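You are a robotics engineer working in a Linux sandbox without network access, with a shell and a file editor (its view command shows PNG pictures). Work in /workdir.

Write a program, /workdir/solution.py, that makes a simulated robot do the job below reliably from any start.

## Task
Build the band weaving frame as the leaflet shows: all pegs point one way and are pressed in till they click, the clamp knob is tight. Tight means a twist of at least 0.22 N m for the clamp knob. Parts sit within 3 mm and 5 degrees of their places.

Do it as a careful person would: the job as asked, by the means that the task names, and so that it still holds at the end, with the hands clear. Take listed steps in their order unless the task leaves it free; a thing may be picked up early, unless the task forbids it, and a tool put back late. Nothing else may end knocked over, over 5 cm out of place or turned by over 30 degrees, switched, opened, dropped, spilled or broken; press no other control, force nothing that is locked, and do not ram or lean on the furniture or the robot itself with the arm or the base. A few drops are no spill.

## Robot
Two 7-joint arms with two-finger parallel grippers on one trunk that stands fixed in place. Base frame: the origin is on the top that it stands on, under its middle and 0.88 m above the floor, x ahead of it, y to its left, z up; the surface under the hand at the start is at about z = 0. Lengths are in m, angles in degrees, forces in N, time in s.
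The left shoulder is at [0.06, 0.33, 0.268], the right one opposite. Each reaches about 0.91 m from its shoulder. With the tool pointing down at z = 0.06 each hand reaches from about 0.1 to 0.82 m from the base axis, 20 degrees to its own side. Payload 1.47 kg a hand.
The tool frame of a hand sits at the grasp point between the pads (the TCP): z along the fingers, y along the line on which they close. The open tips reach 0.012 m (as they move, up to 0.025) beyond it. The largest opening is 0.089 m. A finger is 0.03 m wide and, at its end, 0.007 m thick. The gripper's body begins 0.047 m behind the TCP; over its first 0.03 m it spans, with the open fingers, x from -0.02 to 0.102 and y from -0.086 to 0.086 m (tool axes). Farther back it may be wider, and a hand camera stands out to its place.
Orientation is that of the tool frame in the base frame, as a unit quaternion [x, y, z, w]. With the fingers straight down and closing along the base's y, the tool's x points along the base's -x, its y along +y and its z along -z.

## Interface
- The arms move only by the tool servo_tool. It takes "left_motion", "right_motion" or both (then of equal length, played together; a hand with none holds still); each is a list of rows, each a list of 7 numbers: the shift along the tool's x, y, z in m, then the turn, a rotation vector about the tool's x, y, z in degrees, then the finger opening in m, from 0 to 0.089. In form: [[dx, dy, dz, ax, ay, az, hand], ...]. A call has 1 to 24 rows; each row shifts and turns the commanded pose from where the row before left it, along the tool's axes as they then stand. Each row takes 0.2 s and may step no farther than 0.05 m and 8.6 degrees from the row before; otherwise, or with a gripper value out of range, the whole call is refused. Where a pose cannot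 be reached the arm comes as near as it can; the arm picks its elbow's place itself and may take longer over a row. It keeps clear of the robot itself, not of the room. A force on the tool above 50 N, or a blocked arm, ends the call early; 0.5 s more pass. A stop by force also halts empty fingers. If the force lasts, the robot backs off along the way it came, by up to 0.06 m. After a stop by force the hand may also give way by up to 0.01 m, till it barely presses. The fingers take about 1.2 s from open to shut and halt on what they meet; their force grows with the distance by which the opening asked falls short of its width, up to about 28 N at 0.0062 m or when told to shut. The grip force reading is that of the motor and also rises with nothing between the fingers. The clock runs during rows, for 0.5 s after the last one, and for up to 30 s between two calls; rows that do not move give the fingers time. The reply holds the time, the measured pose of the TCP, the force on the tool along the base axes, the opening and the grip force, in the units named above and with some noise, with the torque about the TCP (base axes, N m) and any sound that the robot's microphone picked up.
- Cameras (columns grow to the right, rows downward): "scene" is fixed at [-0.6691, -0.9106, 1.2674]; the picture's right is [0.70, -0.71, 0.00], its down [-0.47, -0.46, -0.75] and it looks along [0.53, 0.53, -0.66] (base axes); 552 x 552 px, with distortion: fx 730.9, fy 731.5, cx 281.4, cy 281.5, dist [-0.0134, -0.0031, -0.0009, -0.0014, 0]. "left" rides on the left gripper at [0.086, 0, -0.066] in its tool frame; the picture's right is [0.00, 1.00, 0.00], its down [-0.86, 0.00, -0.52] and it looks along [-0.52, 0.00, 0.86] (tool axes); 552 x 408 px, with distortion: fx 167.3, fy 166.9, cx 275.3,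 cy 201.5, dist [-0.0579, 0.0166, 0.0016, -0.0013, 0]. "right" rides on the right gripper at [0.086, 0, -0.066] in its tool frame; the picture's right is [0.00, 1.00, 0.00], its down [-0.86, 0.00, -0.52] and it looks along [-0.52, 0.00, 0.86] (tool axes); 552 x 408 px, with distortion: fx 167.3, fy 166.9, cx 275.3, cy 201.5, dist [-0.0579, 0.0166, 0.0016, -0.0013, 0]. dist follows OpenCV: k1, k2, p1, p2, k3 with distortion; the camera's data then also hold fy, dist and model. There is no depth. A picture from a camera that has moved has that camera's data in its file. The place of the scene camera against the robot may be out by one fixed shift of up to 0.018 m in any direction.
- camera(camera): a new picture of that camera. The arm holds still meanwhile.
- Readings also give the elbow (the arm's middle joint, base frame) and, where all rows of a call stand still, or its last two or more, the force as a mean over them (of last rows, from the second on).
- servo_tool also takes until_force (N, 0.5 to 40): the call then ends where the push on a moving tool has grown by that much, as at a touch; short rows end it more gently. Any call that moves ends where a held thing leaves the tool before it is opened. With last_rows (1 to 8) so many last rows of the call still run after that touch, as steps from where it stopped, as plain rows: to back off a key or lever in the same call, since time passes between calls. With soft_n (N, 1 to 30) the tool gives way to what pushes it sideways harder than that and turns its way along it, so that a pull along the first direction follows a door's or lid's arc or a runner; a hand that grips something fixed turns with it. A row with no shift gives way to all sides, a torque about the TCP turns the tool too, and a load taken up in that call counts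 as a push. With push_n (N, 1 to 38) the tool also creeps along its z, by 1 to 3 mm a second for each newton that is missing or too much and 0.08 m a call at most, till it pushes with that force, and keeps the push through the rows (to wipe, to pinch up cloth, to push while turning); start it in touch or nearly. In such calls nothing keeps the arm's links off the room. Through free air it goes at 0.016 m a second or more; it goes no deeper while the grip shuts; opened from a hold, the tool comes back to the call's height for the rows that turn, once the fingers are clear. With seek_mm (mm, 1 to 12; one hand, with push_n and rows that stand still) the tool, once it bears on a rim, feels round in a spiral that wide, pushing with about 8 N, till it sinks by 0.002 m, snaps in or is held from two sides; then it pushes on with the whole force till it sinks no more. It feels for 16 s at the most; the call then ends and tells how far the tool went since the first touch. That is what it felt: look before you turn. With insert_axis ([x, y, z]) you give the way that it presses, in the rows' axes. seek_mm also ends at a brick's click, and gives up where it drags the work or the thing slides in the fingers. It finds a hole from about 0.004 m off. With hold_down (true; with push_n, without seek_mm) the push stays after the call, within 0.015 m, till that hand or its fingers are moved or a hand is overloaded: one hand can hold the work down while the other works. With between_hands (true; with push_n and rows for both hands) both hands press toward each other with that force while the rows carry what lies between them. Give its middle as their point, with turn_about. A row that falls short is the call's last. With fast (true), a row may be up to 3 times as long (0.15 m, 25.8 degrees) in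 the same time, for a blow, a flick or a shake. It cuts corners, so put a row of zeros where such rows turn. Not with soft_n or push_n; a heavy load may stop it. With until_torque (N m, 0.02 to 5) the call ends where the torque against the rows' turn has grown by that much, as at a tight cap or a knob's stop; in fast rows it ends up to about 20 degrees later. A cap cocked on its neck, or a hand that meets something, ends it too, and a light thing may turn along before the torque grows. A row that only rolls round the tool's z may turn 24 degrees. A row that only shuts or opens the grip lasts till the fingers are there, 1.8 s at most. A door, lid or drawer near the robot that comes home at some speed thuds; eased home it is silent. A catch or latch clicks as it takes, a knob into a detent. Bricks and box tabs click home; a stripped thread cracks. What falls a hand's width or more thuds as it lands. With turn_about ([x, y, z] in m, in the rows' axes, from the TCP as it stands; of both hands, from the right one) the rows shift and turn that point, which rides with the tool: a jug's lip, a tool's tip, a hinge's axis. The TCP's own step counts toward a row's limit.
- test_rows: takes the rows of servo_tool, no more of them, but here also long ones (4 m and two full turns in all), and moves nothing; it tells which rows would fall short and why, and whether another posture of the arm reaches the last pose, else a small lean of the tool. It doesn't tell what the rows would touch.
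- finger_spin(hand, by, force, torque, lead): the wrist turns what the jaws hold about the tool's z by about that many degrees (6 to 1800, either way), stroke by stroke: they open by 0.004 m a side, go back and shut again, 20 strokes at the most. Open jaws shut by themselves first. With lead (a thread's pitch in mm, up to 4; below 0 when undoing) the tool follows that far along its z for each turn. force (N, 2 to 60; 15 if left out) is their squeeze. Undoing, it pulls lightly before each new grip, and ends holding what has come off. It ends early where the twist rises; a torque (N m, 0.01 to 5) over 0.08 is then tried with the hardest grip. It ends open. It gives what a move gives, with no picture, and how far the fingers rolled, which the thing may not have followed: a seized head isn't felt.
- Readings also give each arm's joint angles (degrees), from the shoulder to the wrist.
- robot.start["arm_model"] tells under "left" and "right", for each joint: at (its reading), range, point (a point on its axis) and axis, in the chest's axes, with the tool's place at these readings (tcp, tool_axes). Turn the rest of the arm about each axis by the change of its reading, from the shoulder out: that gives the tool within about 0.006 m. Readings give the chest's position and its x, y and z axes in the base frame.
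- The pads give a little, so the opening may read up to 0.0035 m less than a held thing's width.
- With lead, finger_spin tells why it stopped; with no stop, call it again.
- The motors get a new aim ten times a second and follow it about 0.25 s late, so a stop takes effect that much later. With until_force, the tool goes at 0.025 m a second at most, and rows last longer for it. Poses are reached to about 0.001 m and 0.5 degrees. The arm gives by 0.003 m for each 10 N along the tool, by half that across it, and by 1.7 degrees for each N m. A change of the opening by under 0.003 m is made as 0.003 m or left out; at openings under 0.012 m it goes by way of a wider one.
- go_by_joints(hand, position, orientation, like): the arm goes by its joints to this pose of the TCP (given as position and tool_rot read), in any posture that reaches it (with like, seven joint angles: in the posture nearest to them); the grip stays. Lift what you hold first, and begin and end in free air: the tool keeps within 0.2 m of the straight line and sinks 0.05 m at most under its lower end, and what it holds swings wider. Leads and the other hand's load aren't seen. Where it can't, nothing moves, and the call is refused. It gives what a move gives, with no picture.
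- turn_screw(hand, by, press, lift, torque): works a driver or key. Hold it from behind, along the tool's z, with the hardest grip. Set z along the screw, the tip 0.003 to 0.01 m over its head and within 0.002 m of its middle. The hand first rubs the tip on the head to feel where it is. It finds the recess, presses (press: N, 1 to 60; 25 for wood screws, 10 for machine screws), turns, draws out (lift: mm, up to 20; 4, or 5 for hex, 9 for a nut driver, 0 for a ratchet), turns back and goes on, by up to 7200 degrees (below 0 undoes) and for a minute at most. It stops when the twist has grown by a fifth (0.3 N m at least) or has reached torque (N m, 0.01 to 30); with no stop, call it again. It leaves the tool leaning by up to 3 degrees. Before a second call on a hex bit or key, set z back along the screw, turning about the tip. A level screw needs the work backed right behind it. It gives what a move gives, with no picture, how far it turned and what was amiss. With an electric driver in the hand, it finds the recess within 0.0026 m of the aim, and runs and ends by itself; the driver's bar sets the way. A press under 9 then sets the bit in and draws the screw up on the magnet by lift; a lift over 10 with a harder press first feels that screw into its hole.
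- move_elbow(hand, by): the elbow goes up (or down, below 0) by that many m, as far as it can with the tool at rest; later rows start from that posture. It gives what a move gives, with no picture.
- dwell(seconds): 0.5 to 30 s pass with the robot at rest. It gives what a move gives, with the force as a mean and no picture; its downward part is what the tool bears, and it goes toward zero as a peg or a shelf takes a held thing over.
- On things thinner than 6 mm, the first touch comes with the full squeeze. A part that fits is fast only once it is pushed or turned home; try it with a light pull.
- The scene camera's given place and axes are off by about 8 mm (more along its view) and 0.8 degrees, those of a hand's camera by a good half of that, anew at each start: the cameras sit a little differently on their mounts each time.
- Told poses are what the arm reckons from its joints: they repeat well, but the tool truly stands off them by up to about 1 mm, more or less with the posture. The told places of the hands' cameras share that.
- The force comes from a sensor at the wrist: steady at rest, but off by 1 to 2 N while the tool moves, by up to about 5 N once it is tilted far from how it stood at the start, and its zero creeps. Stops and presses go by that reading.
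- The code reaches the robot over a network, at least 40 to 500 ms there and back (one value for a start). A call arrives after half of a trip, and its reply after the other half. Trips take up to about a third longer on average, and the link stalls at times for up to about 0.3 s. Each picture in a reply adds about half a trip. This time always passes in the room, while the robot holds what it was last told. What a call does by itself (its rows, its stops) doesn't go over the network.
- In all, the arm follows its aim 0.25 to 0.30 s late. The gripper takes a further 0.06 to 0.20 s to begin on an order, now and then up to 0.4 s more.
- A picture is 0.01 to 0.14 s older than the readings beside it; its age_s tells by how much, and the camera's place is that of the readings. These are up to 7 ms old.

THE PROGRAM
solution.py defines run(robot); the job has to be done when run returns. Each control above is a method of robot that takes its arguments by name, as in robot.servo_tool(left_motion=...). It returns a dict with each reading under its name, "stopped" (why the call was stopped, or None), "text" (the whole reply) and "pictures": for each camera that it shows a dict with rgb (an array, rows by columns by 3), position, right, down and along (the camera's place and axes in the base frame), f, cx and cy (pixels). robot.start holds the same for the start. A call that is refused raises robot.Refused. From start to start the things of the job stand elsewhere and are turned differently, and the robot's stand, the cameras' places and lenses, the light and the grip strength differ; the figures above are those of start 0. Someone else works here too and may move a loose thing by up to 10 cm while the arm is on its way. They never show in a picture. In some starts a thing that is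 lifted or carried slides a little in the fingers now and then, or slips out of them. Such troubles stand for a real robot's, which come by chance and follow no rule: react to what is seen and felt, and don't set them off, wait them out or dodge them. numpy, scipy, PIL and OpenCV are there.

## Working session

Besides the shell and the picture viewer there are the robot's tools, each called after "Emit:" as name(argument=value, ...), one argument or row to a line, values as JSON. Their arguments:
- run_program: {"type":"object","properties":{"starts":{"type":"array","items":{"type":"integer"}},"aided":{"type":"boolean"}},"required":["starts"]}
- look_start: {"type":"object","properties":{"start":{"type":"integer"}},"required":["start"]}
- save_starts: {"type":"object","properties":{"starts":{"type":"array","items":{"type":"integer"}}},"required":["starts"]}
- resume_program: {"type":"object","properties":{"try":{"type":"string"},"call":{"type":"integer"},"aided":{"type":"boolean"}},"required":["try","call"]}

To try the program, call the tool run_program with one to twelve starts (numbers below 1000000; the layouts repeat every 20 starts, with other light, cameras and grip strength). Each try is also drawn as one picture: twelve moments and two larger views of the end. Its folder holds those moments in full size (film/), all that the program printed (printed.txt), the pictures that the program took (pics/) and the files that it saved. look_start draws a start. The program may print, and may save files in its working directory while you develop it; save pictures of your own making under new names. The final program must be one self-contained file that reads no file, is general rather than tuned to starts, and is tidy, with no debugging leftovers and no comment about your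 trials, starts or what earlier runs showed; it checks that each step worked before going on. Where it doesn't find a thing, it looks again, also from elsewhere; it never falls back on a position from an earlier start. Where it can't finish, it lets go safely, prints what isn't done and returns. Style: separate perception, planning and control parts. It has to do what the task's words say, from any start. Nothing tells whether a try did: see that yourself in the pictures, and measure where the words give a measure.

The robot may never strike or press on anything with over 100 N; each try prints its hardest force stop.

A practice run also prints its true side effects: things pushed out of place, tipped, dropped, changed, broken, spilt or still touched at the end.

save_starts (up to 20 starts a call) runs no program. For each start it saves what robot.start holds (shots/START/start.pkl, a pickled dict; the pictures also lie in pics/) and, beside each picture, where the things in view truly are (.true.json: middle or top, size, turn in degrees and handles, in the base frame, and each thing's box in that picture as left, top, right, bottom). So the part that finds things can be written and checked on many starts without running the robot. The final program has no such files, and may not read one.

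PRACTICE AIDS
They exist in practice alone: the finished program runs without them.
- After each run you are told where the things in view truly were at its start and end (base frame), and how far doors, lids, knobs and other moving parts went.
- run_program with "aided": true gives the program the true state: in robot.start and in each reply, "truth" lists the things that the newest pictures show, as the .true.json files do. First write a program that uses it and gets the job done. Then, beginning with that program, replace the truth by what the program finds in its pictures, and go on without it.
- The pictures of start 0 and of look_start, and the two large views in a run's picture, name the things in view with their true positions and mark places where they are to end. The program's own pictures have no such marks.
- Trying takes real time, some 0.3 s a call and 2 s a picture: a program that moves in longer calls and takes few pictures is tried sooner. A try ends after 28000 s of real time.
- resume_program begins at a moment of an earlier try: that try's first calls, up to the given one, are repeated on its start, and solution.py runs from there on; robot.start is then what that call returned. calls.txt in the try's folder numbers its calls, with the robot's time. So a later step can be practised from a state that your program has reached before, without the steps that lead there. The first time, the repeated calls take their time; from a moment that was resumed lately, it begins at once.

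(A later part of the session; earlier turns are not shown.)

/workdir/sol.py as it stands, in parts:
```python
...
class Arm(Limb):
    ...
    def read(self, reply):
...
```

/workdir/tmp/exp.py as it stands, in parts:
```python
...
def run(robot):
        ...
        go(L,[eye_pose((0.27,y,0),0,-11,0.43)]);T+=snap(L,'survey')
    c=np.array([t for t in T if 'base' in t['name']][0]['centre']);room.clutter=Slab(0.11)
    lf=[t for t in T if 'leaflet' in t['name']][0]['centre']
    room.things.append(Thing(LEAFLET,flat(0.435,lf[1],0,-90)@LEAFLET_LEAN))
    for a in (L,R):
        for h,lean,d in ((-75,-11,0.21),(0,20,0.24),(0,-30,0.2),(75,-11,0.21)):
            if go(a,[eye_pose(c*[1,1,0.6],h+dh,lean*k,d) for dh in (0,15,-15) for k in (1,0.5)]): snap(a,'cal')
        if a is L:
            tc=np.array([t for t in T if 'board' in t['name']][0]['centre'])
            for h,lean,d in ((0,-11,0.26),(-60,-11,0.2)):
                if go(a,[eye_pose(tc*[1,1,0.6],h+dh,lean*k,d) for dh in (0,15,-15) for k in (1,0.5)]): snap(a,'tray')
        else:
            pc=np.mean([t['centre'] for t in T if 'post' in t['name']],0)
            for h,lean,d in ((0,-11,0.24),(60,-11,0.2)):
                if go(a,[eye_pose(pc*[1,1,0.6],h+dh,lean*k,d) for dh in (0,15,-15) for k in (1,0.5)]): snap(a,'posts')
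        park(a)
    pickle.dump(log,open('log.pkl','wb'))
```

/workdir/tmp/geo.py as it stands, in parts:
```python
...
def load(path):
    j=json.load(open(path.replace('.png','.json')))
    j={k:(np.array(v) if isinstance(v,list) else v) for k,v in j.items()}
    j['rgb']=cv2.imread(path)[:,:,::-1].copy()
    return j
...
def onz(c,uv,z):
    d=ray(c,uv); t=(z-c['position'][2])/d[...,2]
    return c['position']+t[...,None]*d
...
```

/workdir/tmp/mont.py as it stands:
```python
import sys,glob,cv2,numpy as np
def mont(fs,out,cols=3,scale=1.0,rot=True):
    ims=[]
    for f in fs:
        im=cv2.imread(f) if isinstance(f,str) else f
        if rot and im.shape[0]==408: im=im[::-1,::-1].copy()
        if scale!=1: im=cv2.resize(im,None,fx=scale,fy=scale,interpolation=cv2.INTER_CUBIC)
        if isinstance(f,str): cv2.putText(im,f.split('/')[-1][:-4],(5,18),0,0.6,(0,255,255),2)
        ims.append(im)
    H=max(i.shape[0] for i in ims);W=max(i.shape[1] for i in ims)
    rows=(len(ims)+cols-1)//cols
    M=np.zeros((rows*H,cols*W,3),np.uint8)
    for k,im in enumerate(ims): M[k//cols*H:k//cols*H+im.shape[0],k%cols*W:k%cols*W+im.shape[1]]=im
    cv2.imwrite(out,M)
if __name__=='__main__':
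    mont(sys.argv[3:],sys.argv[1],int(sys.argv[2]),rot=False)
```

View /workdir/tmp/a.png

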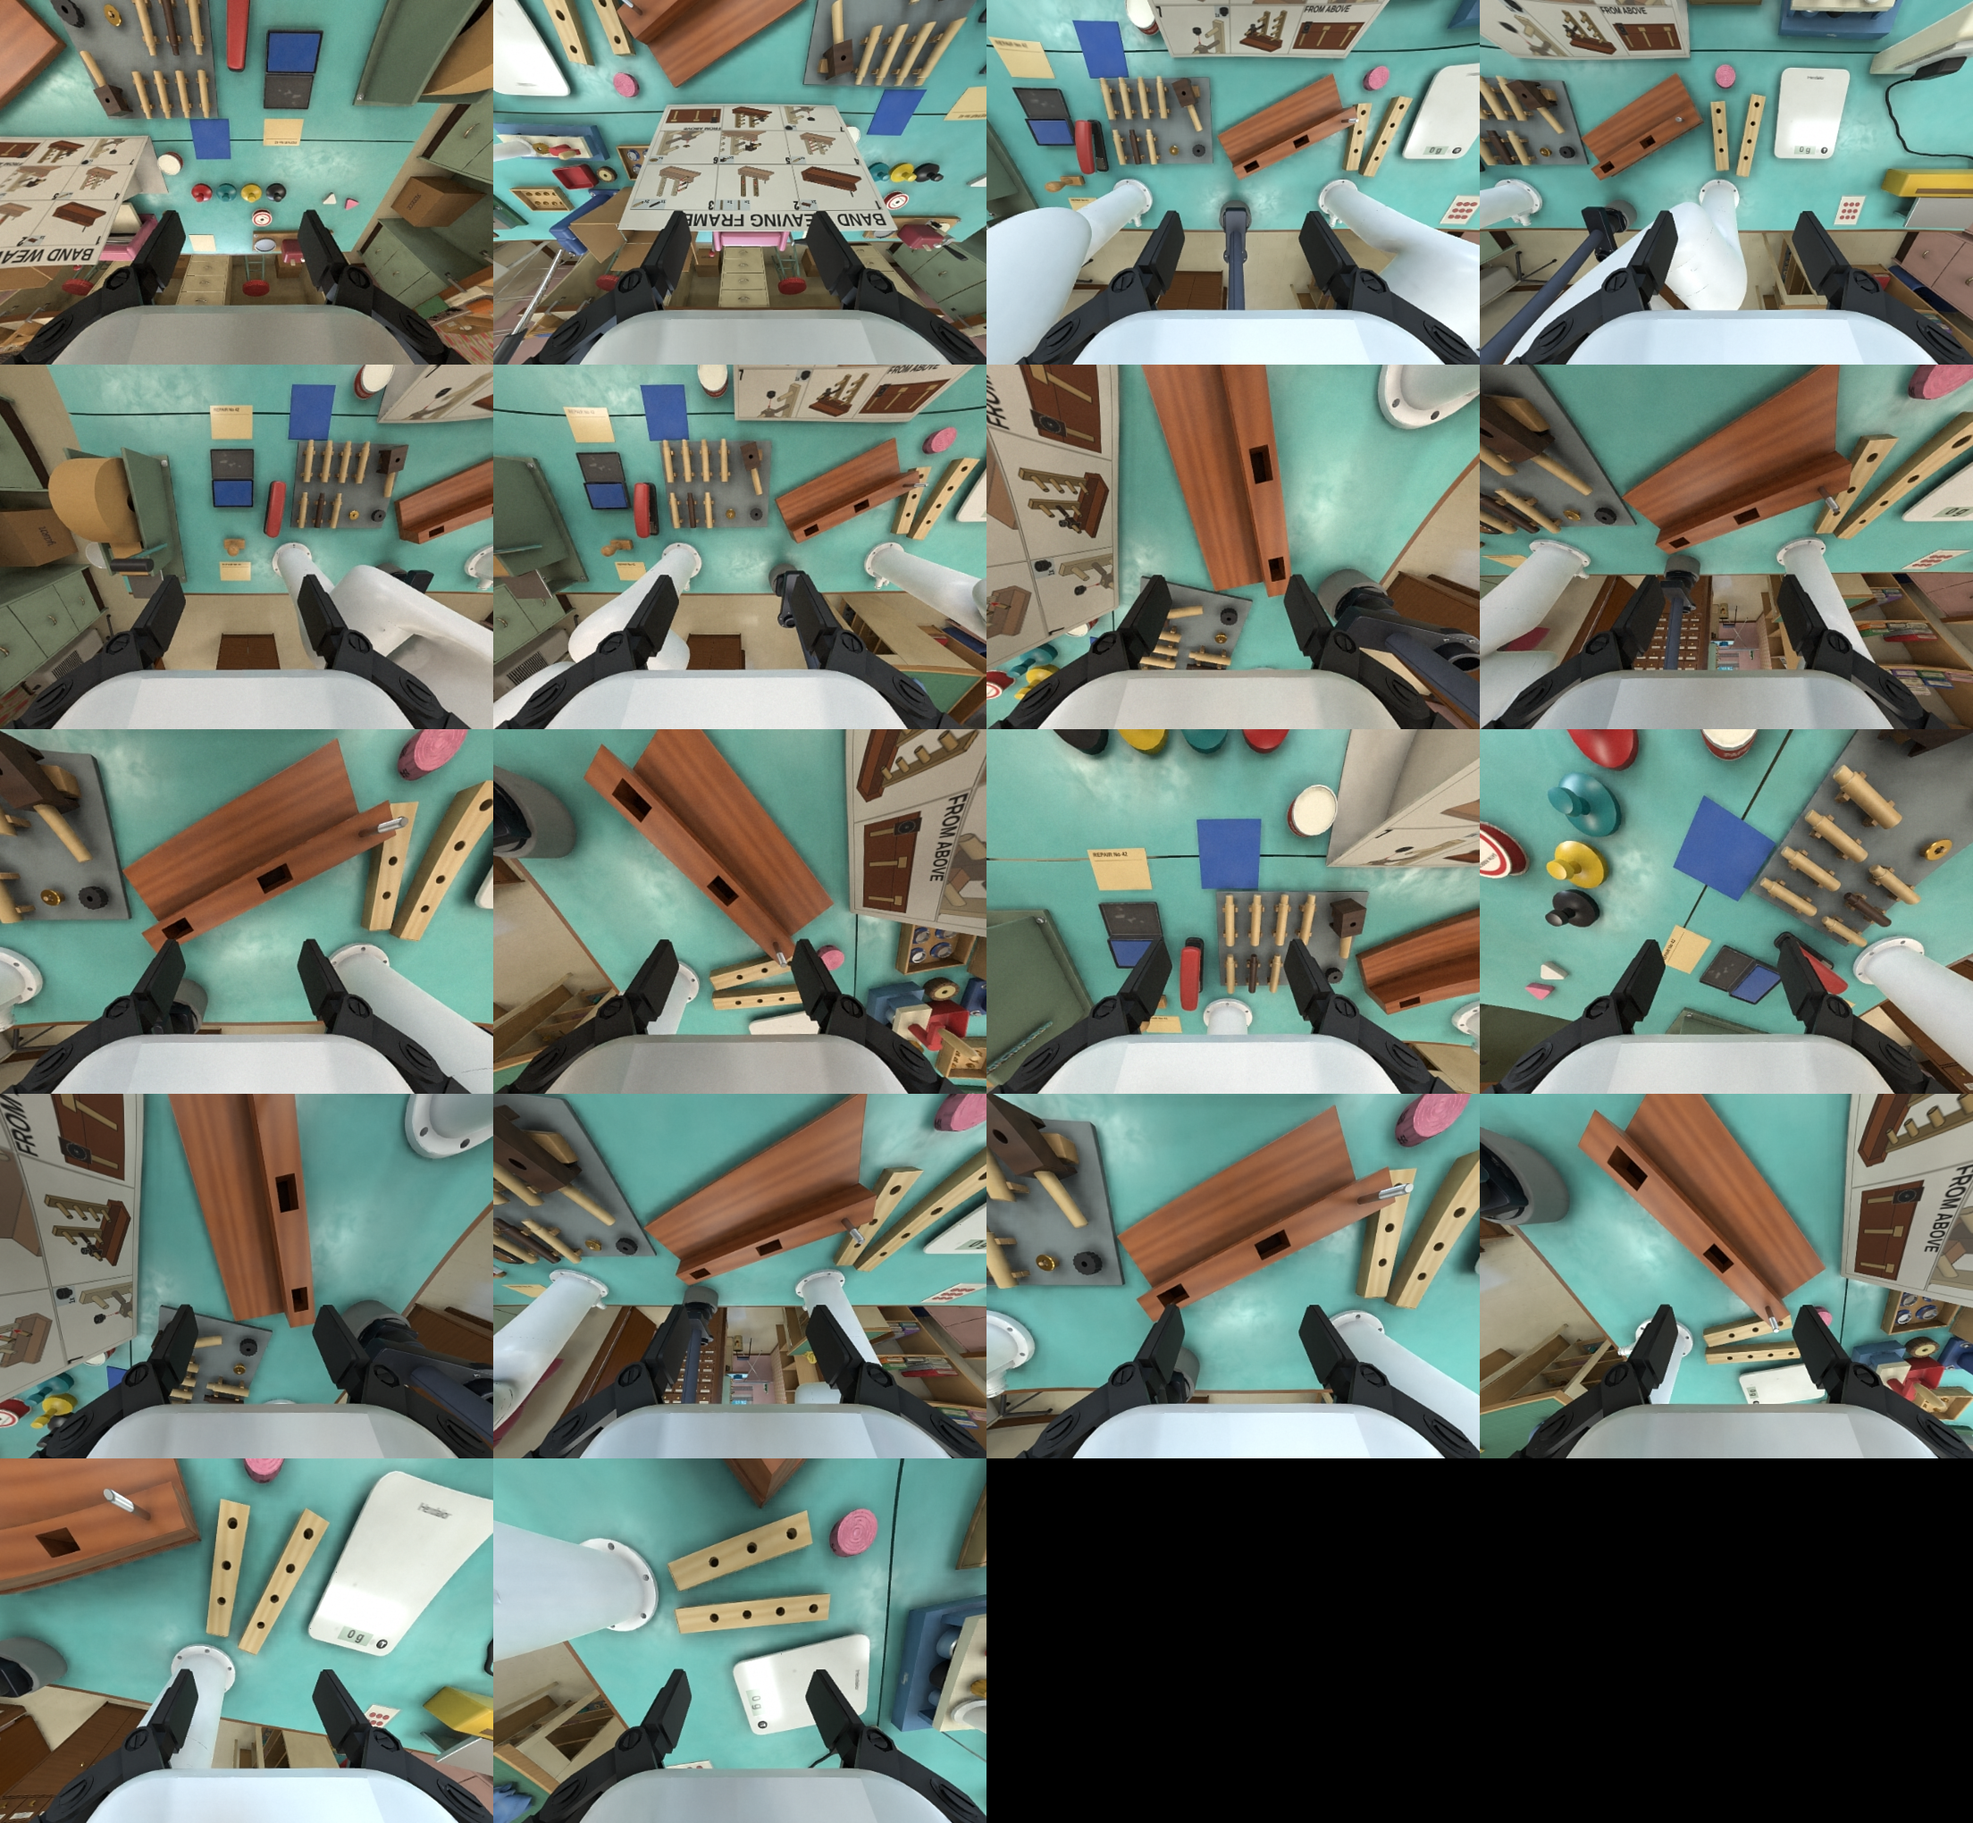

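```bash
cd /workdir && python3 - <<'E'
s=open('tmp/exp.py').read()
s=s.replace("tc=np.array([t for t in T if 'board' in t['name']][0]['centre'])","tc=np.mean([t['centre'] for t in T if 'peg' in t['name']],0)+[0,-0.05,0]")
open('tmp/exp.py','w').write(s)
E
cat sol.py tmp/exp.py > solution.py
```

```text
(no output)
```

Emit:
run_program(
  starts=[4,14,17,18,7,9],
  aided=true,
)

```text
start 4: the program crashed; ended at 27 s after 18 calls; force stops 1, the hardest at 82 N; side effects: none; picture: runs/021_start4/film.png
truly, at the start (base frame, m): weaving frame base middle [0.249, 0.06, 0.053], turned 124.0 degrees; short frame post middle [0.199, -0.16, 0.01], turned 95.0 degrees; tall frame post middle [0.249, -0.233, 0.01], turned -96.0 degrees; tension block middle [0.314, 0.309, 0.031], turned -86.0 degrees; brass washer middle [0.197, 0.362, 0.019], turned -86.0 degrees; warp peg middle [0.199, 0.513, 0.024], turned -86.0 degrees; dark heddle peg middle [0.202, 0.467, 0.024], turned -86.0 degrees; warp peg middle [0.205, 0.421, 0.024], turned -86.0 degrees; warp peg middle [0.318, 0.521, 0.024], turned -86.0 degrees; warp peg middle [0.321, 0.475, 0.024], turned -86.0 degrees; warp peg middle [0.324, 0.429, 0.024], turned -86.0 degrees; warp peg middle [0.327, 0.383, 0.024], turned -86.0 degrees; clamp knob middle [0.202, 0.292, 0.018], turned -86.0 degrees; gummed tape dispenser lever middle [0.155, 0.872, 0.186], turned to -0.0 degrees (shut 0.0, open 65.0); weaving frame leaflet middle [0.53, 0.145, 0.133], turned -90.0 degrees; rubber stamp middle [0.12, 0.71, 0.039], turned -90.0 degrees
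truly, at the end (base frame, m): weaving frame base middle [0.249, 0.06, 0.053], turned 124.0 degrees; tension block middle [0.314, 0.309, 0.031], turned -86.0 degrees; brass washer middle [0.197, 0.362, 0.019], turned -86.0 degrees; warp peg middle [0.199, 0.513, 0.024], turned -86.0 degrees; dark heddle peg middle [0.202, 0.467, 0.024], turned -86.0 degrees; warp peg middle [0.205, 0.421, 0.024], turned -86.0 degrees; warp peg middle [0.318, 0.521, 0.024], turned -86.0 degrees; warp peg middle [0.321, 0.475, 0.024], turned -86.0 degrees; warp peg middle [0.324, 0.429, 0.024], turned -86.0 degrees; warp peg middle [0.327, 0.383, 0.024], turned -86.0 degrees; clamp knob middle [0.202, 0.292, 0.018], turned -86.0 degrees; stapler arm middle [0.171, 0.6, 0.041], turned to -0.0 degrees (shut 0.0, open 9.0); gummed tape dispenser lever middle [0.155, 0.872, 0.186], turned to -0.0 degrees (shut 0.0, open 65.0); stapler middle [0.17, 0.6, 0.016], turned -5.0 degrees; ink pad middle [0.299, 0.71, 0.008], turned -90.0 degrees; rubber stamp middle [0.12, 0.71, 0.039], turned -90.0 degrees
truly, parts that move: gummed tape dispenser lever turns from 0 (shut) to 65 (open) degrees: -0 at the start, -0 to -0 on the way, -0 at the end; stapler arm turns from 0 (shut) to 9 (open) degrees: -0 at the start, -0 to -0 on the way, -0 at the end; kitchen scale tare button slides from 0 (shut) to 2 (open) mm: -0 at the start, -0 to -0 on the way, -0 at the end
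Traceback (most recent call last):
  File "solution.py", line 778, in run
    park(R)
    ~~~~^^^
  File "solution.py", line 773, in <lambda>
    park=lambda a: go(a,[shift(0.27,-a.chain.sense*0.58,0.38)@aim(-a.chain.sense*30)])
                   ~~^^^^^^^^^^^^^^^^^^^^^^^^^^^^^^^^^^^^^^^^^^^^^^^^^^^^^^^^^^^^^^^^^
  File "solution.py", line 771, in go
    C.travel(a,c[0].joints[0]);return True
    ~~~~~~~~^^^^^^^^^^^^^^^^^^
  File "solution.py", line 731, in travel
    refused = self.swing(arm, posture)
  File "solution.py", line 753, in swing
    raise Trouble(f'the {arm.hand} arm was stopped: {self.stopped}')
<run_path>.Trouble: the right arm was stopped: stopped (right hand): the force on the tool passed its limit at 82 N (the readings are from after the stop); the commanded pose is now the measured one

start 14: the program crashed; ended at 29 s after 18 calls; force stops 1, the hardest at 59 N; side effects: none; picture: runs/021_start14/film.png
truly, at the start (base frame, m): weaving frame base middle [0.284, 0.063, 0.053], turned -85.0 degrees; short frame post middle [0.242, -0.145, 0.01], turned -85.0 degrees; tall frame post middle [0.213, -0.235, 0.01], turned -97.0 degrees; tension block middle [0.329, 0.317, 0.027], turned 90.0 degrees; brass washer middle [0.194, 0.364, 0.019], turned -87.0 degrees; warp peg middle [0.198, 0.515, 0.024], turned -87.0 degrees; dark heddle peg middle [0.2, 0.469, 0.024], turned -87.0 degrees; warp peg middle [0.202, 0.423, 0.024], turned -87.0 degrees; warp peg middle [0.318, 0.521, 0.024], turned -87.0 degrees; warp peg middle [0.32, 0.475, 0.024], turned -87.0 degrees; warp peg middle [0.322, 0.429, 0.024], turned -87.0 degrees; warp peg middle [0.324, 0.383, 0.024], turned -87.0 degrees; clamp knob middle [0.197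, 0.294, 0.018], turned -87.0 degrees; gummed tape dispenser lever middle [0.155, 0.872, 0.186], turned to -0.0 degrees (shut 0.0, open 65.0); weaving frame leaflet middle [0.53, 0.145, 0.133], turned -90.0 degrees; rubber stamp middle [0.12, 0.71, 0.039], turned -90.0 degrees
truly, at the end (base frame, m): weaving frame base middle [0.284, 0.063, 0.053], turned -85.0 degrees; short frame post middle [0.242, -0.145, 0.01], turned -85.0 degrees; tall frame post middle [0.213, -0.235, 0.01], turned -97.0 degrees; tension block middle [0.329, 0.317, 0.027], turned 90.0 degrees; brass washer middle [0.194, 0.364, 0.019], turned -87.0 degrees; warp peg middle [0.198, 0.515, 0.024], turned -87.0 degrees; dark heddle peg middle [0.2, 0.469, 0.024], turned -87.0 degrees; warp peg middle [0.202, 0.423, 0.024], turned -87.0 degrees; warp peg middle [0.318, 0.521, 0.024], turned -87.0 degrees; warp peg middle [0.32, 0.475, 0.024], turned -87.0 degrees; warp peg middle [0.322, 0.429, 0.024], turned -87.0 degrees; warp peg middle [0.324, 0.383, 0.024], turned -87.0 degrees; clamp knob middle [0.197, 0.294, 0.018], turned -87.0 degrees; stapler arm middle [0.264, 0.59, 0.041], turned to -0.0 degrees (shut 0.0, open 9.0); gummed tape dispenser lever middle [0.155, 0.872, 0.186], turned to -0.0 degrees (shut 0.0, open 65.0); stapler middle [0.262, 0.59, 0.016], turned 7.0 degrees
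truly, parts that move: gummed tape dispenser lever turns from 0 (shut) to 65 (open) degrees: -0 at the start, -0 to -0 on the way, -0 at the end; stapler arm turns from 0 (shut) to 9 (open) degrees: -0 at the start, -0 to -0 on the way, -0 at the end; kitchen scale tare button slides from 0 (shut) to 2 (open) mm: -0 at the start, -0 to -0 on the way, -0 at the end
Traceback (most recent call last):
  File "solution.py", line 778, in run
    park(R)
    ~~~~^^^
  File "solution.py", line 773, in <lambda>
    park=lambda a: go(a,[shift(0.27,-a.chain.sense*0.58,0.38)@aim(-a.chain.sense*30)])
                   ~~^^^^^^^^^^^^^^^^^^^^^^^^^^^^^^^^^^^^^^^^^^^^^^^^^^^^^^^^^^^^^^^^^
  File "solution.py", line 771, in go
    C.travel(a,c[0].joints[0]);return True
    ~~~~~~~~^^^^^^^^^^^^^^^^^^
  File "solution.py", line 731, in travel
    refused = self.swing(arm, posture)
  File "solution.py", line 753, in swing
    raise Trouble(f'the {arm.hand} arm was stopped: {self.stopped}')
<run_path>.Trouble: the right arm was stopped: stopped (right hand): the force on the tool passed its limit at 59 N (the readings are from after the stop); the commanded pose is now the measured one

start 17: the program ran to its end; ended at 127 s after 80 calls; force stops 0; side effects: none; picture: runs/021_start17/film.png
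truly, at the start (base frame, m): weaving frame base middle [0.244, -0.068, 0.053], turned 0.0 degrees; short frame post middle [0.187, -0.215, 0.01], turned -82.0 degrees; tall frame post middle [0.27, -0.325, 0.01], turned -82.0 degrees; tension block middle [0.316, 0.124, 0.018], turned 38.0 degrees; brass washer middle [0.21, 0.27, 0.019], turned -90.0 degrees; warp peg middle [0.221, 0.421, 0.024], turned -90.0 degrees; dark heddle peg middle [0.221, 0.375, 0.024], turned -90.0 degrees; warp peg middle [0.221, 0.329, 0.024], turned -90.0 degrees; warp peg middle [0.341, 0.421, 0.024], turned -90.0 degrees; warp peg middle [0.341, 0.375, 0.024], turned -90.0 degrees; warp peg middle [0.341, 0.329, 0.024], turned -90.0 degrees; warp peg middle [0.341, 0.283, 0.024], turned -90.0 degrees; clamp knob middle [0.21, 0.2, 0.018], turned -90.0 degrees; weaving frame leaflet middle [0.53, 0.045, 0.133], turned -90.0 degrees; stapler arm middle [0.23, 0.49, 0.041], turned to -0.0 degrees (shut 0.0, open 9.0); mount board card middle [0.45, 0.42, 0.002], turned -90.0 degrees
truly, at the end (base frame, m): weaving frame base middle [0.244, -0.068, 0.053], turned 0.0 degrees; short frame post middle [0.187, -0.215, 0.01], turned -82.0 degrees; tall frame post middle [0.27, -0.325, 0.01], turned -82.0 degrees; tension block middle [0.316, 0.124, 0.018], turned 38.0 degrees; brass washer middle [0.21, 0.27, 0.019], turned -90.0 degrees; warp peg middle [0.221, 0.421, 0.024], turned -90.0 degrees; dark heddle peg middle [0.221, 0.375, 0.024], turned -90.0 degrees; warp peg middle [0.221, 0.329, 0.024], turned -90.0 degrees; warp peg middle [0.341, 0.421, 0.024], turned -90.0 degrees; warp peg middle [0.341, 0.375, 0.024], turned -90.0 degrees; warp peg middle [0.341, 0.329,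 0.024], turned -90.0 degrees; warp peg middle [0.341, 0.283, 0.024], turned -90.0 degrees; clamp knob middle [0.21, 0.2, 0.018], turned -90.0 degrees; gummed tape dispenser lever middle [0.155, 0.772, 0.186], turned to -0.0 degrees (shut 0.0, open 65.0); bag sealer plug middle [0.393, -0.67, 0.085], turned -90.0 degrees; stapler arm middle [0.23, 0.49, 0.041], turned to -0.0 degrees (shut 0.0, open 9.0)
truly, parts that move: stapler arm turns from 0 (shut) to 9 (open) degrees: -0 at the start, -0 to -0 on the way, -0 at the end; kitchen scale tare button slides from 0 (shut) to 2 (open) mm: -0 at the start, -0 to -0 on the way, -0 at the end; gummed tape dispenser lever turns from 0 (shut) to 65 (open) degrees: -0 at the start, -0 to -0 on the way, -0 at the end; button press lever turns from -55 (shut) to -5 (open) degrees: -55 at the start, -55 to -55 on the way, -55 at the end

start 18: the program crashed; ended at 25 s after 18 calls; force stops 1, the hardest at 63 N; side effects: none; picture: runs/021_start18/film.png
truly, at the start (base frame, m): weaving frame base middle [0.248, 0.1, 0.053], turned 5.0 degrees; short frame post middle [0.208, -0.114, 0.01], turned 93.0 degrees; tall frame post middle [0.215, -0.201, 0.01], turned -77.0 degrees; tension block middle [0.326, 0.284, 0.027], turned 81.0 degrees; brass washer middle [0.21, 0.37, 0.019], turned -90.0 degrees; warp peg middle [0.221, 0.521, 0.024], turned -90.0 degrees; dark heddle peg middle [0.221, 0.475, 0.024], turned -90.0 degrees; warp peg middle [0.221, 0.429, 0.024], turned -90.0 degrees; warp peg middle [0.341, 0.521, 0.024], turned -90.0 degrees; warp peg middle [0.341, 0.475, 0.024], turned -90.0 degrees; warp peg middle [0.341, 0.429, 0.024], turned -90.0 degrees; warp peg middle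 [0.341, 0.383, 0.024], turned -90.0 degrees; clamp knob middle [0.21, 0.3, 0.018], turned -90.0 degrees; gummed tape dispenser lever middle [0.155, 0.872, 0.186], turned to -0.0 degrees (shut 0.0, open 65.0); weaving frame leaflet middle [0.53, 0.145, 0.133], turned -90.0 degrees; rubber stamp middle [0.12, 0.71, 0.039], turned -90.0 degrees
truly, at the end (base frame, m): weaving frame base middle [0.248, 0.1, 0.053], turned 5.0 degrees; short frame post middle [0.208, -0.114, 0.01], turned 93.0 degrees; tall frame post middle [0.215, -0.201, 0.01], turned -77.0 degrees; tension block middle [0.326, 0.284, 0.027], turned 81.0 degrees; brass washer middle [0.21, 0.37, 0.019], turned -90.0 degrees; warp peg middle [0.221, 0.521, 0.024], turned -90.0 degrees; dark heddle peg middle [0.221, 0.475, 0.024], turned -90.0 degrees; warp peg middle [0.221, 0.429, 0.024], turned -90.0 degrees; warp peg middle [0.341, 0.521, 0.024], turned -90.0 degrees; warp peg middle [0.341, 0.475, 0.024], turned -90.0 degrees; warp peg middle [0.341, 0.429, 0.024], turned -90.0 degrees; warp peg middle [0.341, 0.383, 0.024], turned -90.0 degrees; clamp knob middle [0.21, 0.3, 0.018], turned -90.0 degrees; stapler arm middle [0.257, 0.589, 0.041], turned to -0.0 degrees (shut 0.0, open 9.0); gummed tape dispenser lever middle [0.155, 0.872, 0.186], turned to -0.0 degrees (shut 0.0, open 65.0); stapler middle [0.256, 0.589, 0.016], turned 3.0 degrees
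truly, parts that move: gummed tape dispenser lever turns from 0 (shut) to 65 (open) degrees: -0 at the start, -0 to -0 on the way, -0 at the end; stapler arm turns from 0 (shut) to 9 (open) degrees: -0 at the start, -0 to -0 on the way, -0 at the end; mailing carton front flap turns from 0 (shut) to 170 (open) degrees: 100 at the start, 100 to 100 on the way, 100 at the end; kitchen scale tare button slides from 0 (shut) to 2 (open) mm: -0 at the start, -0 to -0 on the way, -0 at the end
Traceback (most recent call last):
  File "solution.py", line 778, in run
    park(R)
    ~~~~^^^
  File "solution.py", line 773, in <lambda>
    park=lambda a: go(a,[shift(0.27,-a.chain.sense*0.58,0.38)@aim(-a.chain.sense*30)])
                   ~~^^^^^^^^^^^^^^^^^^^^^^^^^^^^^^^^^^^^^^^^^^^^^^^^^^^^^^^^^^^^^^^^^
  File "solution.py", line 771, in go
    C.travel(a,c[0].joints[0]);return True
    ~~~~~~~~^^^^^^^^^^^^^^^^^^
  File "solution.py", line 731, in travel
    refused = self.swing(arm, posture)
  File "solution.py", line 753, in swing
    raise Trouble(f'the {arm.hand} arm was stopped: {self.stopped}')
<run_path>.Trouble: the right arm was stopped: stopped (right hand): the force on the tool passed its limit at 63 N (the readings are from after the stop); the commanded pose is now the measured one

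start 7: the program ran to its end; ended at 112 s after 73 calls; force stops 0; side effects: none; picture: runs/021_start7/film.png
truly, at the start (base frame, m): weaving frame base middle [0.236, -0.036, 0.053], turned 162.0 degrees; short frame post middle [0.232, -0.229, 0.01], turned -106.0 degrees; tall frame post middle [0.258, -0.333, 0.01], turned -91.0 degrees; tension block middle [0.323, 0.21, 0.031], turned -90.0 degrees; brass washer middle [0.21, 0.27, 0.019], turned -90.0 degrees; warp peg middle [0.221, 0.421, 0.024], turned -90.0 degrees; dark heddle peg middle [0.221, 0.375, 0.024], turned -90.0 degrees; warp peg middle [0.221, 0.329, 0.024], turned -90.0 degrees; warp peg middle [0.341, 0.421, 0.024], turned -90.0 degrees; warp peg middle [0.341, 0.375, 0.024], turned -90.0 degrees; warp peg middle [0.341, 0.329, 0.024], turned -90.0 degrees; warp peg middle [0.341, 0.283, 0.024], turned -90.0 degrees; clamp knob middle [0.21, 0.2, 0.018], turned -90.0 degrees; weaving frame leaflet middle [0.53, 0.045, 0.133], turned -90.0 degrees; stapler arm middle [0.281, 0.484, 0.041], turned to -0.0 degrees (shut 0.0, open 9.0); gummed tape dispenser lever middle [0.155, 0.772, 0.186], turned to -0.0 degrees (shut 0.0, open 65.0)
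truly, at the end (base frame, m): weaving frame base middle [0.236, -0.036, 0.053], turned 162.0 degrees; short frame post middle [0.232, -0.229, 0.01], turned -106.0 degrees; tall frame post middle [0.258, -0.333, 0.01], turned -91.0 degrees; tension block middle [0.323, 0.21, 0.031], turned -90.0 degrees; brass washer middle [0.21, 0.27, 0.019], turned -90.0 degrees; warp peg middle [0.221, 0.421, 0.024], turned -90.0 degrees; dark heddle peg middle [0.221, 0.375, 0.024], turned -90.0 degrees; warp peg middle [0.221, 0.329, 0.024], turned -90.0 degrees; warp peg middle [0.341, 0.421, 0.024], turned -90.0 degrees; warp peg middle [0.341, 0.375, 0.024], turned -90.0 degrees; warp peg middle [0.341, 0.329, 0.024], turned -90.0 degrees; warp peg middle [0.341, 0.283, 0.024], turned -90.0 degrees; clamp knob middle [0.21, 0.2, 0.018], turned -90.0 degrees; gummed tape dispenser lever middle [0.155, 0.772, 0.186], turned to -0.0 degrees (shut 0.0, open 65.0); bag sealer plug middle [0.393, -0.67, 0.085], turned -90.0 degrees; stapler arm middle [0.281, 0.484, 0.041], turned to -0.0 degrees (shut 0.0, open 9.0)
truly, parts that move: stapler arm turns from 0 (shut) to 9 (open) degrees: -0 at the start, -0 to -0 on the way, -0 at the end; gummed tape dispenser lever turns from 0 (shut) to 65 (open) degrees: -0 at the start, -0 to -0 on the way, -0 at the end; kitchen scale tare button slides from 0 (shut) to 2 (open) mm: -0 at the start, -0 to -0 on the way, -0 at the end

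start 9: the program ran to its end; ended at 130 s after 74 calls; force stops 0; side effects: none; picture: runs/021_start9/film.png
truly, at the start (base frame, m): weaving frame base middle [0.263, -0.127, 0.053], turned -103.0 degrees; short frame post middle [0.254, -0.342, 0.01], turned -88.0 degrees; tall frame post middle [0.254, -0.426, 0.01], turned -80.0 degrees; tension block middle [0.323, 0.11, 0.031], turned -90.0 degrees; brass washer middle [0.21, 0.17, 0.019], turned -90.0 degrees; warp peg middle [0.221, 0.321, 0.024], turned -90.0 degrees; dark heddle peg middle [0.221, 0.275, 0.024], turned -90.0 degrees; warp peg middle [0.221, 0.229, 0.024], turned -90.0 degrees; warp peg middle [0.341, 0.321, 0.024], turned -90.0 degrees; warp peg middle [0.341, 0.275, 0.024], turned -90.0 degrees; warp peg middle [0.341, 0.229, 0.024], turned -90.0 degrees; warp peg middle [0.341, 0.183, 0.024], turned -90.0 degrees; clamp knob middle [0.21, 0.1, 0.018], turned -90.0 degrees; weaving frame leaflet middle [0.53, -0.055, 0.133], turned -90.0 degrees; mount board card middle [0.45, 0.32, 0.002], turned -90.0 degrees; paste pot middle [0.51, 0.2, 0.015], turned -90.0 degrees
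truly, at the end (base frame, m): weaving frame base middle [0.263, -0.127, 0.053], turned -103.0 degrees; short frame post middle [0.254, -0.342, 0.01], turned -88.0 degrees; tall frame post middle [0.254, -0.426, 0.01], turned -80.0 degrees; tension block middle [0.323, 0.11, 0.031], turned -90.0 degrees; brass washer middle [0.21, 0.17, 0.019], turned -90.0 degrees; warp peg middle [0.221, 0.321, 0.024], turned -90.0 degrees; dark heddle peg middle [0.221, 0.275, 0.024], turned -90.0 degrees; warp peg middle [0.221, 0.229, 0.024], turned -90.0 degrees; warp peg middle [0.341, 0.321, 0.024], turned -90.0 degrees; warp peg middle [0.341, 0.275, 0.024], turned -90.0 degrees; warp peg middle [0.341, 0.229, 0.024], turned -90.0 degrees; warp peg middle [0.341, 0.183, 0.024], turned -90.0 degrees; clamp knob middle [0.21, 0.1, 0.018], turned -90.0 degrees; gummed tape dispenser lever middle [0.155, 0.672, 0.186], turned to -0.0 degrees (shut 0.0, open 65.0); gummed tape roll middle [0.25, 0.75, 0.109], turned -90.0 degrees; kitchen scale tare button middle [0.214, -0.625, 0.019], slid to -0.0 (shut 0.0, open 0.002)
truly, parts that move: stapler arm turns from 0 (shut) to 9 (open) degrees: -0 at the start, -0 to -0 on the way, -0 at the end; card embosser crank turns from 0 (shut) to 360 (open) degrees: 0 at the start, 0 to 0 on the way, 0 at the end; mailing carton left flap turns from 0 (shut) to 170 (open) degrees: 110 at the start, 110 to 110 on the way, 110 at the end; kitchen scale tare button slides from 0 (shut) to 2 (open) mm: -0 at the start, -0 to -0 on the way, -0 at the end; gummed tape dispenser lever turns from 0 (shut) to 65 (open) degrees: -0 at the start, -0 to -0 on the way, -0 at the end
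```

```bash
cd /workdir && tail -4 runs/021_start4/calls.txt | cut -c1-330; ls runs/021_start4/film; python3 - <<'E'
import sys,cv2,glob
sys.path.insert(0,'tmp')
from mont import mont
f=sorted(glob.glob('runs/021_start4/film/*'))
mont([f[-1],'runs/021_start4/pics/000_scene.png']+sorted(glob.glob('runs/021_start4/pics/0[1-9]*_right.png'))[-1:]+[sorted(glob.glob('runs/021_start18/film/*'))[-1]],'tmp/a.png',2,rot=False)
E
```

```text
15 22.5 s go_by_joints
16 24.0 s go_by_joints
17 25.5 s go_by_joints
18 26.9 s go_by_joints
00_0s.png
01_0s.png
02_6s.png
03_6s.png
04_11s.png
05_11s.png
06_18s.png
07_18s.png
08_24s.png
09_24s.png
10_27s.png
11_27s.png
```

View /workdir/tmp/a.png

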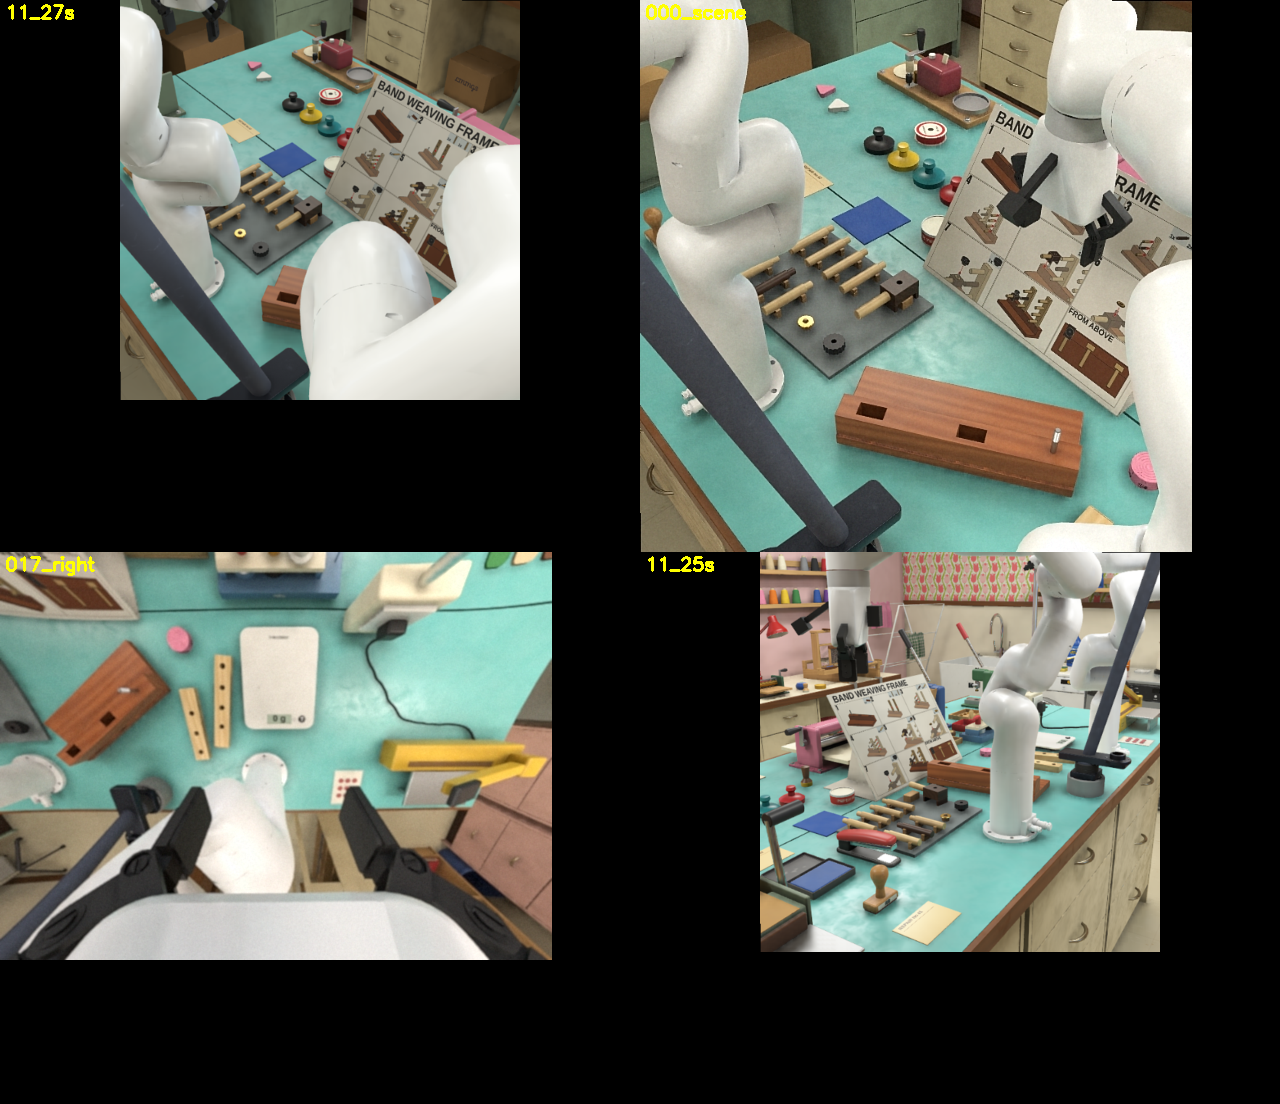

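```bash
cd /workdir && python3 - <<'E'
import sys,cv2,glob
sys.path.insert(0,'tmp')
from geo import *
from mont import mont
fs=['runs/021_start4/pics/017_right.png']+sorted(glob.glob('runs/021_start4/pics/0*_right.png'))[:2]+[sorted(glob.glob('runs/021_start18/pics/0*_right.png'))[-1]]
print(fs)
mont(fs,'tmp/a.png',2,scale=1.5,rot=False)
c=load(fs[0]);print(c['position'])
for uv in [(343,77),(385,83),(420,28),(450,0)]:
    print(uv,[onz(c,uv,z).round(3) for z in (0,0.15,0.2,0.25)])
E
```

```text
['runs/021_start4/pics/017_right.png', 'runs/021_start4/pics/000_right.png', 'runs/021_start4/pics/010_right.png', 'runs/021_start18/pics/017_right.png']
[ 0.2727 -0.3609  0.4305]
(343, 77) [array([ 0.41 , -0.511,  0.   ]), array([ 0.362, -0.458,  0.15 ]), array([ 0.346, -0.441,  0.2  ]), array([ 0.33 , -0.424,  0.25 ])]
(385, 83) [array([ 0.4  , -0.608, -0.   ]), array([ 0.356, -0.522,  0.15 ]), array([ 0.341, -0.493,  0.2  ]), array([ 0.326, -0.464,  0.25 ])]
(420, 28) [array([ 0.497, -0.66 ,  0.   ]), array([ 0.419, -0.556,  0.15 ]), array([ 0.393, -0.521,  0.2  ]), array([ 0.367, -0.486,  0.25 ])]
(450, 0) [array([ 0.535, -0.702,  0.   ]), array([ 0.443, -0.583,  0.15 ]), array([ 0.413, -0.544,  0.2  ]), array([ 0.383, -0.504,  0.25 ])]
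```

View /workdir/tmp/a.png

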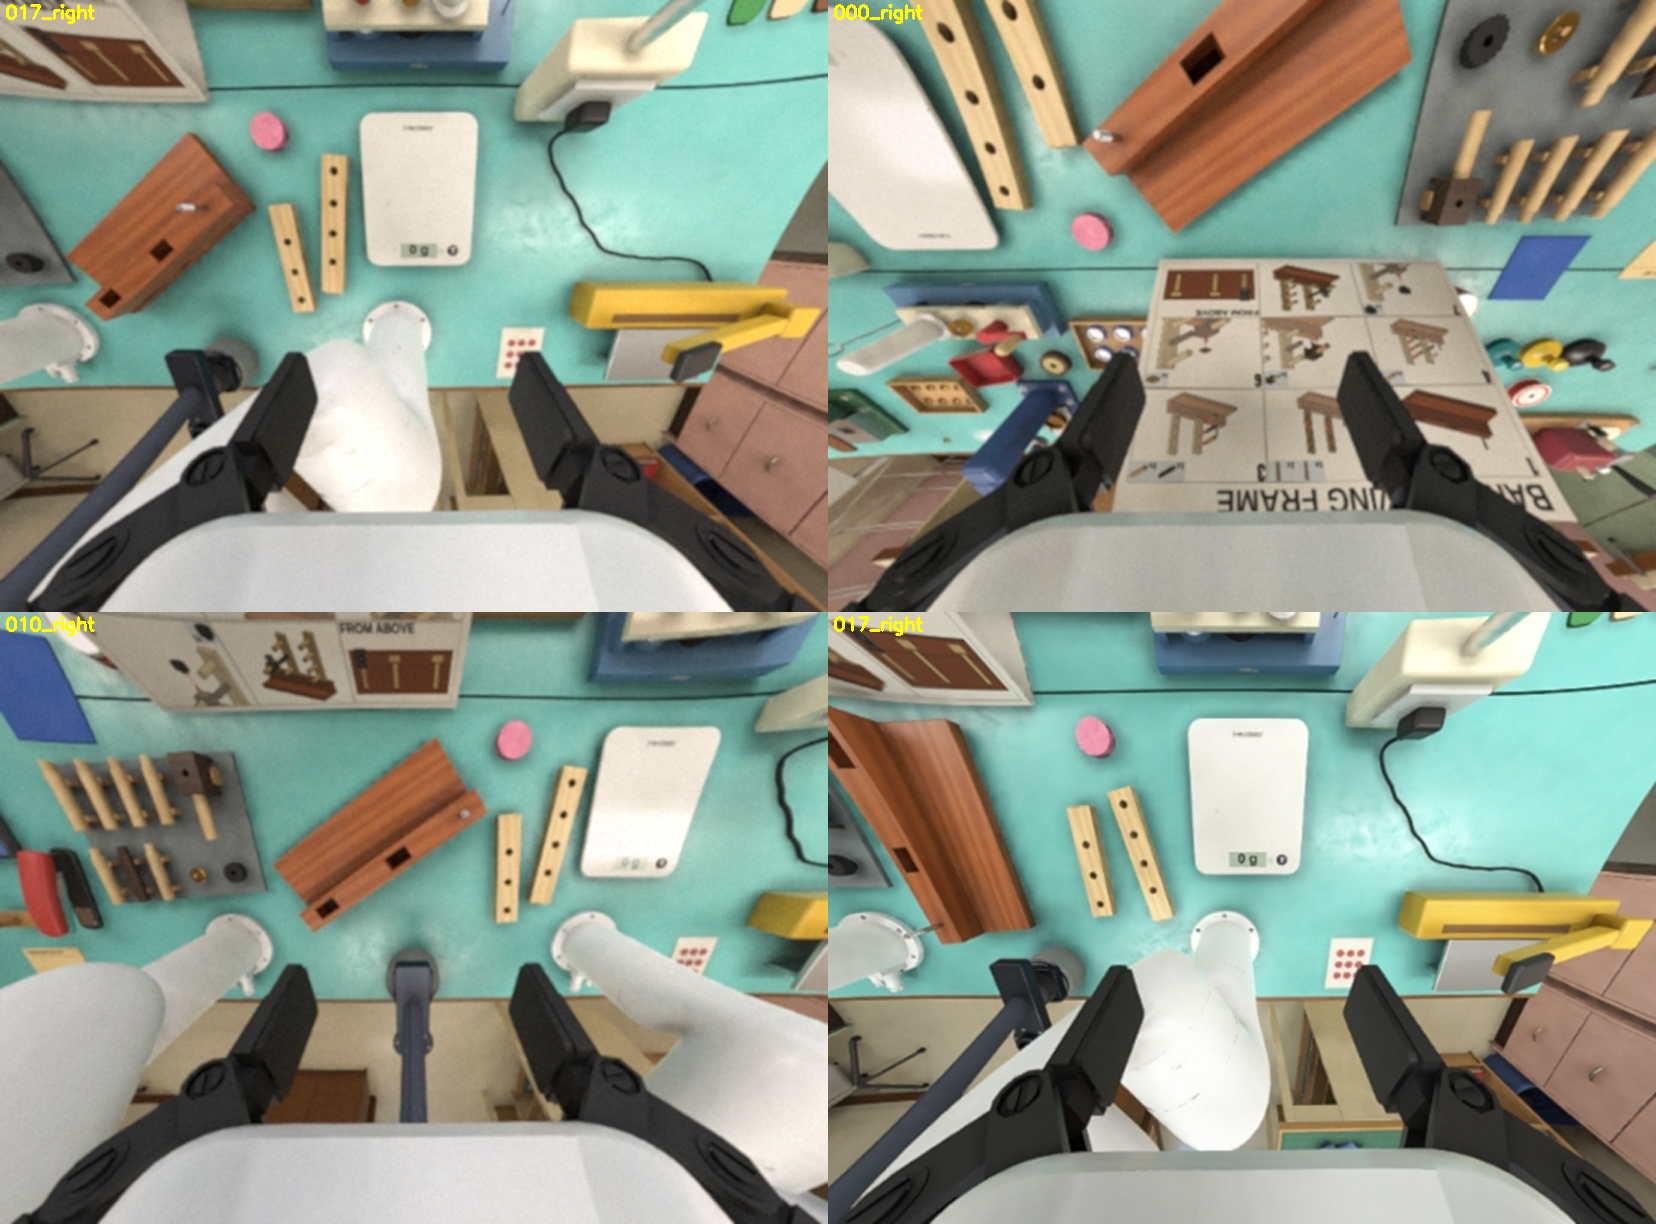

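```bash
cd /workdir && cat > solution.py <<'E'
def run(robot):
    print(robot.start['text'][:900])
    robot.camera(camera='right')
E
```

```text
(no output)
```

Emit:
resume_program(
  try="runs/021_start4",
  call=18,
)

```text
start 4: the program ran to its end; ended at 27 s after 1 calls; force stops 1, the hardest at 82 N; side effects: none; picture: runs/022_start4/film.png
truly, at the start (base frame, m): weaving frame base middle [0.249, 0.06, 0.053], turned 124.0 degrees; short frame post middle [0.199, -0.16, 0.01], turned 95.0 degrees; tall frame post middle [0.249, -0.233, 0.01], turned -96.0 degrees; tension block middle [0.314, 0.309, 0.031], turned -86.0 degrees; brass washer middle [0.197, 0.362, 0.019], turned -86.0 degrees; warp peg middle [0.199, 0.513, 0.024], turned -86.0 degrees; dark heddle peg middle [0.202, 0.467, 0.024], turned -86.0 degrees; warp peg middle [0.205, 0.421, 0.024], turned -86.0 degrees; warp peg middle [0.318, 0.521, 0.024], turned -86.0 degrees; warp peg middle [0.321, 0.475, 0.024], turned -86.0 degrees; warp peg middle [0.324, 0.429, 0.024], turned -86.0 degrees; warp peg middle [0.327, 0.383, 0.024], turned -86.0 degrees; clamp knob middle [0.202, 0.292, 0.018], turned -86.0 degrees; gummed tape dispenser lever middle [0.155, 0.872, 0.186], turned to -0.0 degrees (shut 0.0, open 65.0); weaving frame leaflet middle [0.53, 0.145, 0.133], turned -90.0 degrees; rubber stamp middle [0.12, 0.71, 0.039], turned -90.0 degrees
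truly, at the end (base frame, m): weaving frame base middle [0.249, 0.06, 0.053], turned 124.0 degrees; tension block middle [0.314, 0.309, 0.031], turned -86.0 degrees; brass washer middle [0.197, 0.362, 0.019], turned -86.0 degrees; warp peg middle [0.199, 0.513, 0.024], turned -86.0 degrees; dark heddle peg middle [0.202, 0.467, 0.024], turned -86.0 degrees; warp peg middle [0.205, 0.421, 0.024], turned -86.0 degrees; warp peg middle [0.318, 0.521, 0.024], turned -86.0 degrees; warp peg middle [0.321, 0.475, 0.024], turned -86.0 degrees; warp peg middle [0.324, 0.429, 0.024], turned -86.0 degrees; warp peg middle [0.327, 0.383, 0.024], turned -86.0 degrees; clamp knob middle [0.202, 0.292, 0.018], turned -86.0 degrees; stapler arm middle [0.171, 0.6, 0.041], turned to -0.0 degrees (shut 0.0, open 9.0); gummed tape dispenser lever middle [0.155, 0.872, 0.186], turned to -0.0 degrees (shut 0.0, open 65.0); stapler middle [0.17, 0.6, 0.016], turned -5.0 degrees; ink pad middle [0.299, 0.71, 0.008], turned -90.0 degrees; rubber stamp middle [0.12, 0.71, 0.039], turned -90.0 degrees
truly, parts that move: gummed tape dispenser lever turns from 0 (shut) to 65 (open) degrees: -0 at the start, -0 to -0 on the way, -0 at the end; stapler arm turns from 0 (shut) to 9 (open) degrees: -0 at the start, -0 to -0 on the way, -0 at the end
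time_s: 26.9
left_position: [0.2707, 0.5787, 0.3799]
left_tool_rot: [0.966, 0.258, 0.0, -0.002]
left_ft_force: [-0.2, 0.3, 0.0]
left_wrist_torque: [-0.06, -0.02, 0.0]
left_width: 0.0889
left_grip_force: 0.1
left_joint angles: [-47.8, -28.4, -1.4, 118.6, -0.8, 89.6, -19.0]
left_elbow: [-0.003, 0.2611, 0.5512]
right_position: [0.4192, -0.6126, 0.6295]
right_tool_rot: [0.698, -0.22, 0.477, 0.486]
right_ft_force: [0.3, 0.4, 0.2]
right_wrist_torque: [0.1, 0.06, 0.09]
right_width: 0.0896
right_grip_force: 1.9
right_joint angles: [-53.8, -39.0, 14.2, 125.0, -61.9, 22.0, 42.9]
right_elbow: [-0.016, -0.2061, 0.5278]
chest position: [-0.0001, -0.0001, 0.2681]
chest axes: [[1.0, -0.001, 0.0], [0.001, 1.0, 0.0], [0.0, 0.0, 1.0]]
stops so far: 1, the hardest at 82 N
stopped (right hand): the force on the tool passed its limit at 82 N (the readings are from after the stop); the commanded pose is now t
```

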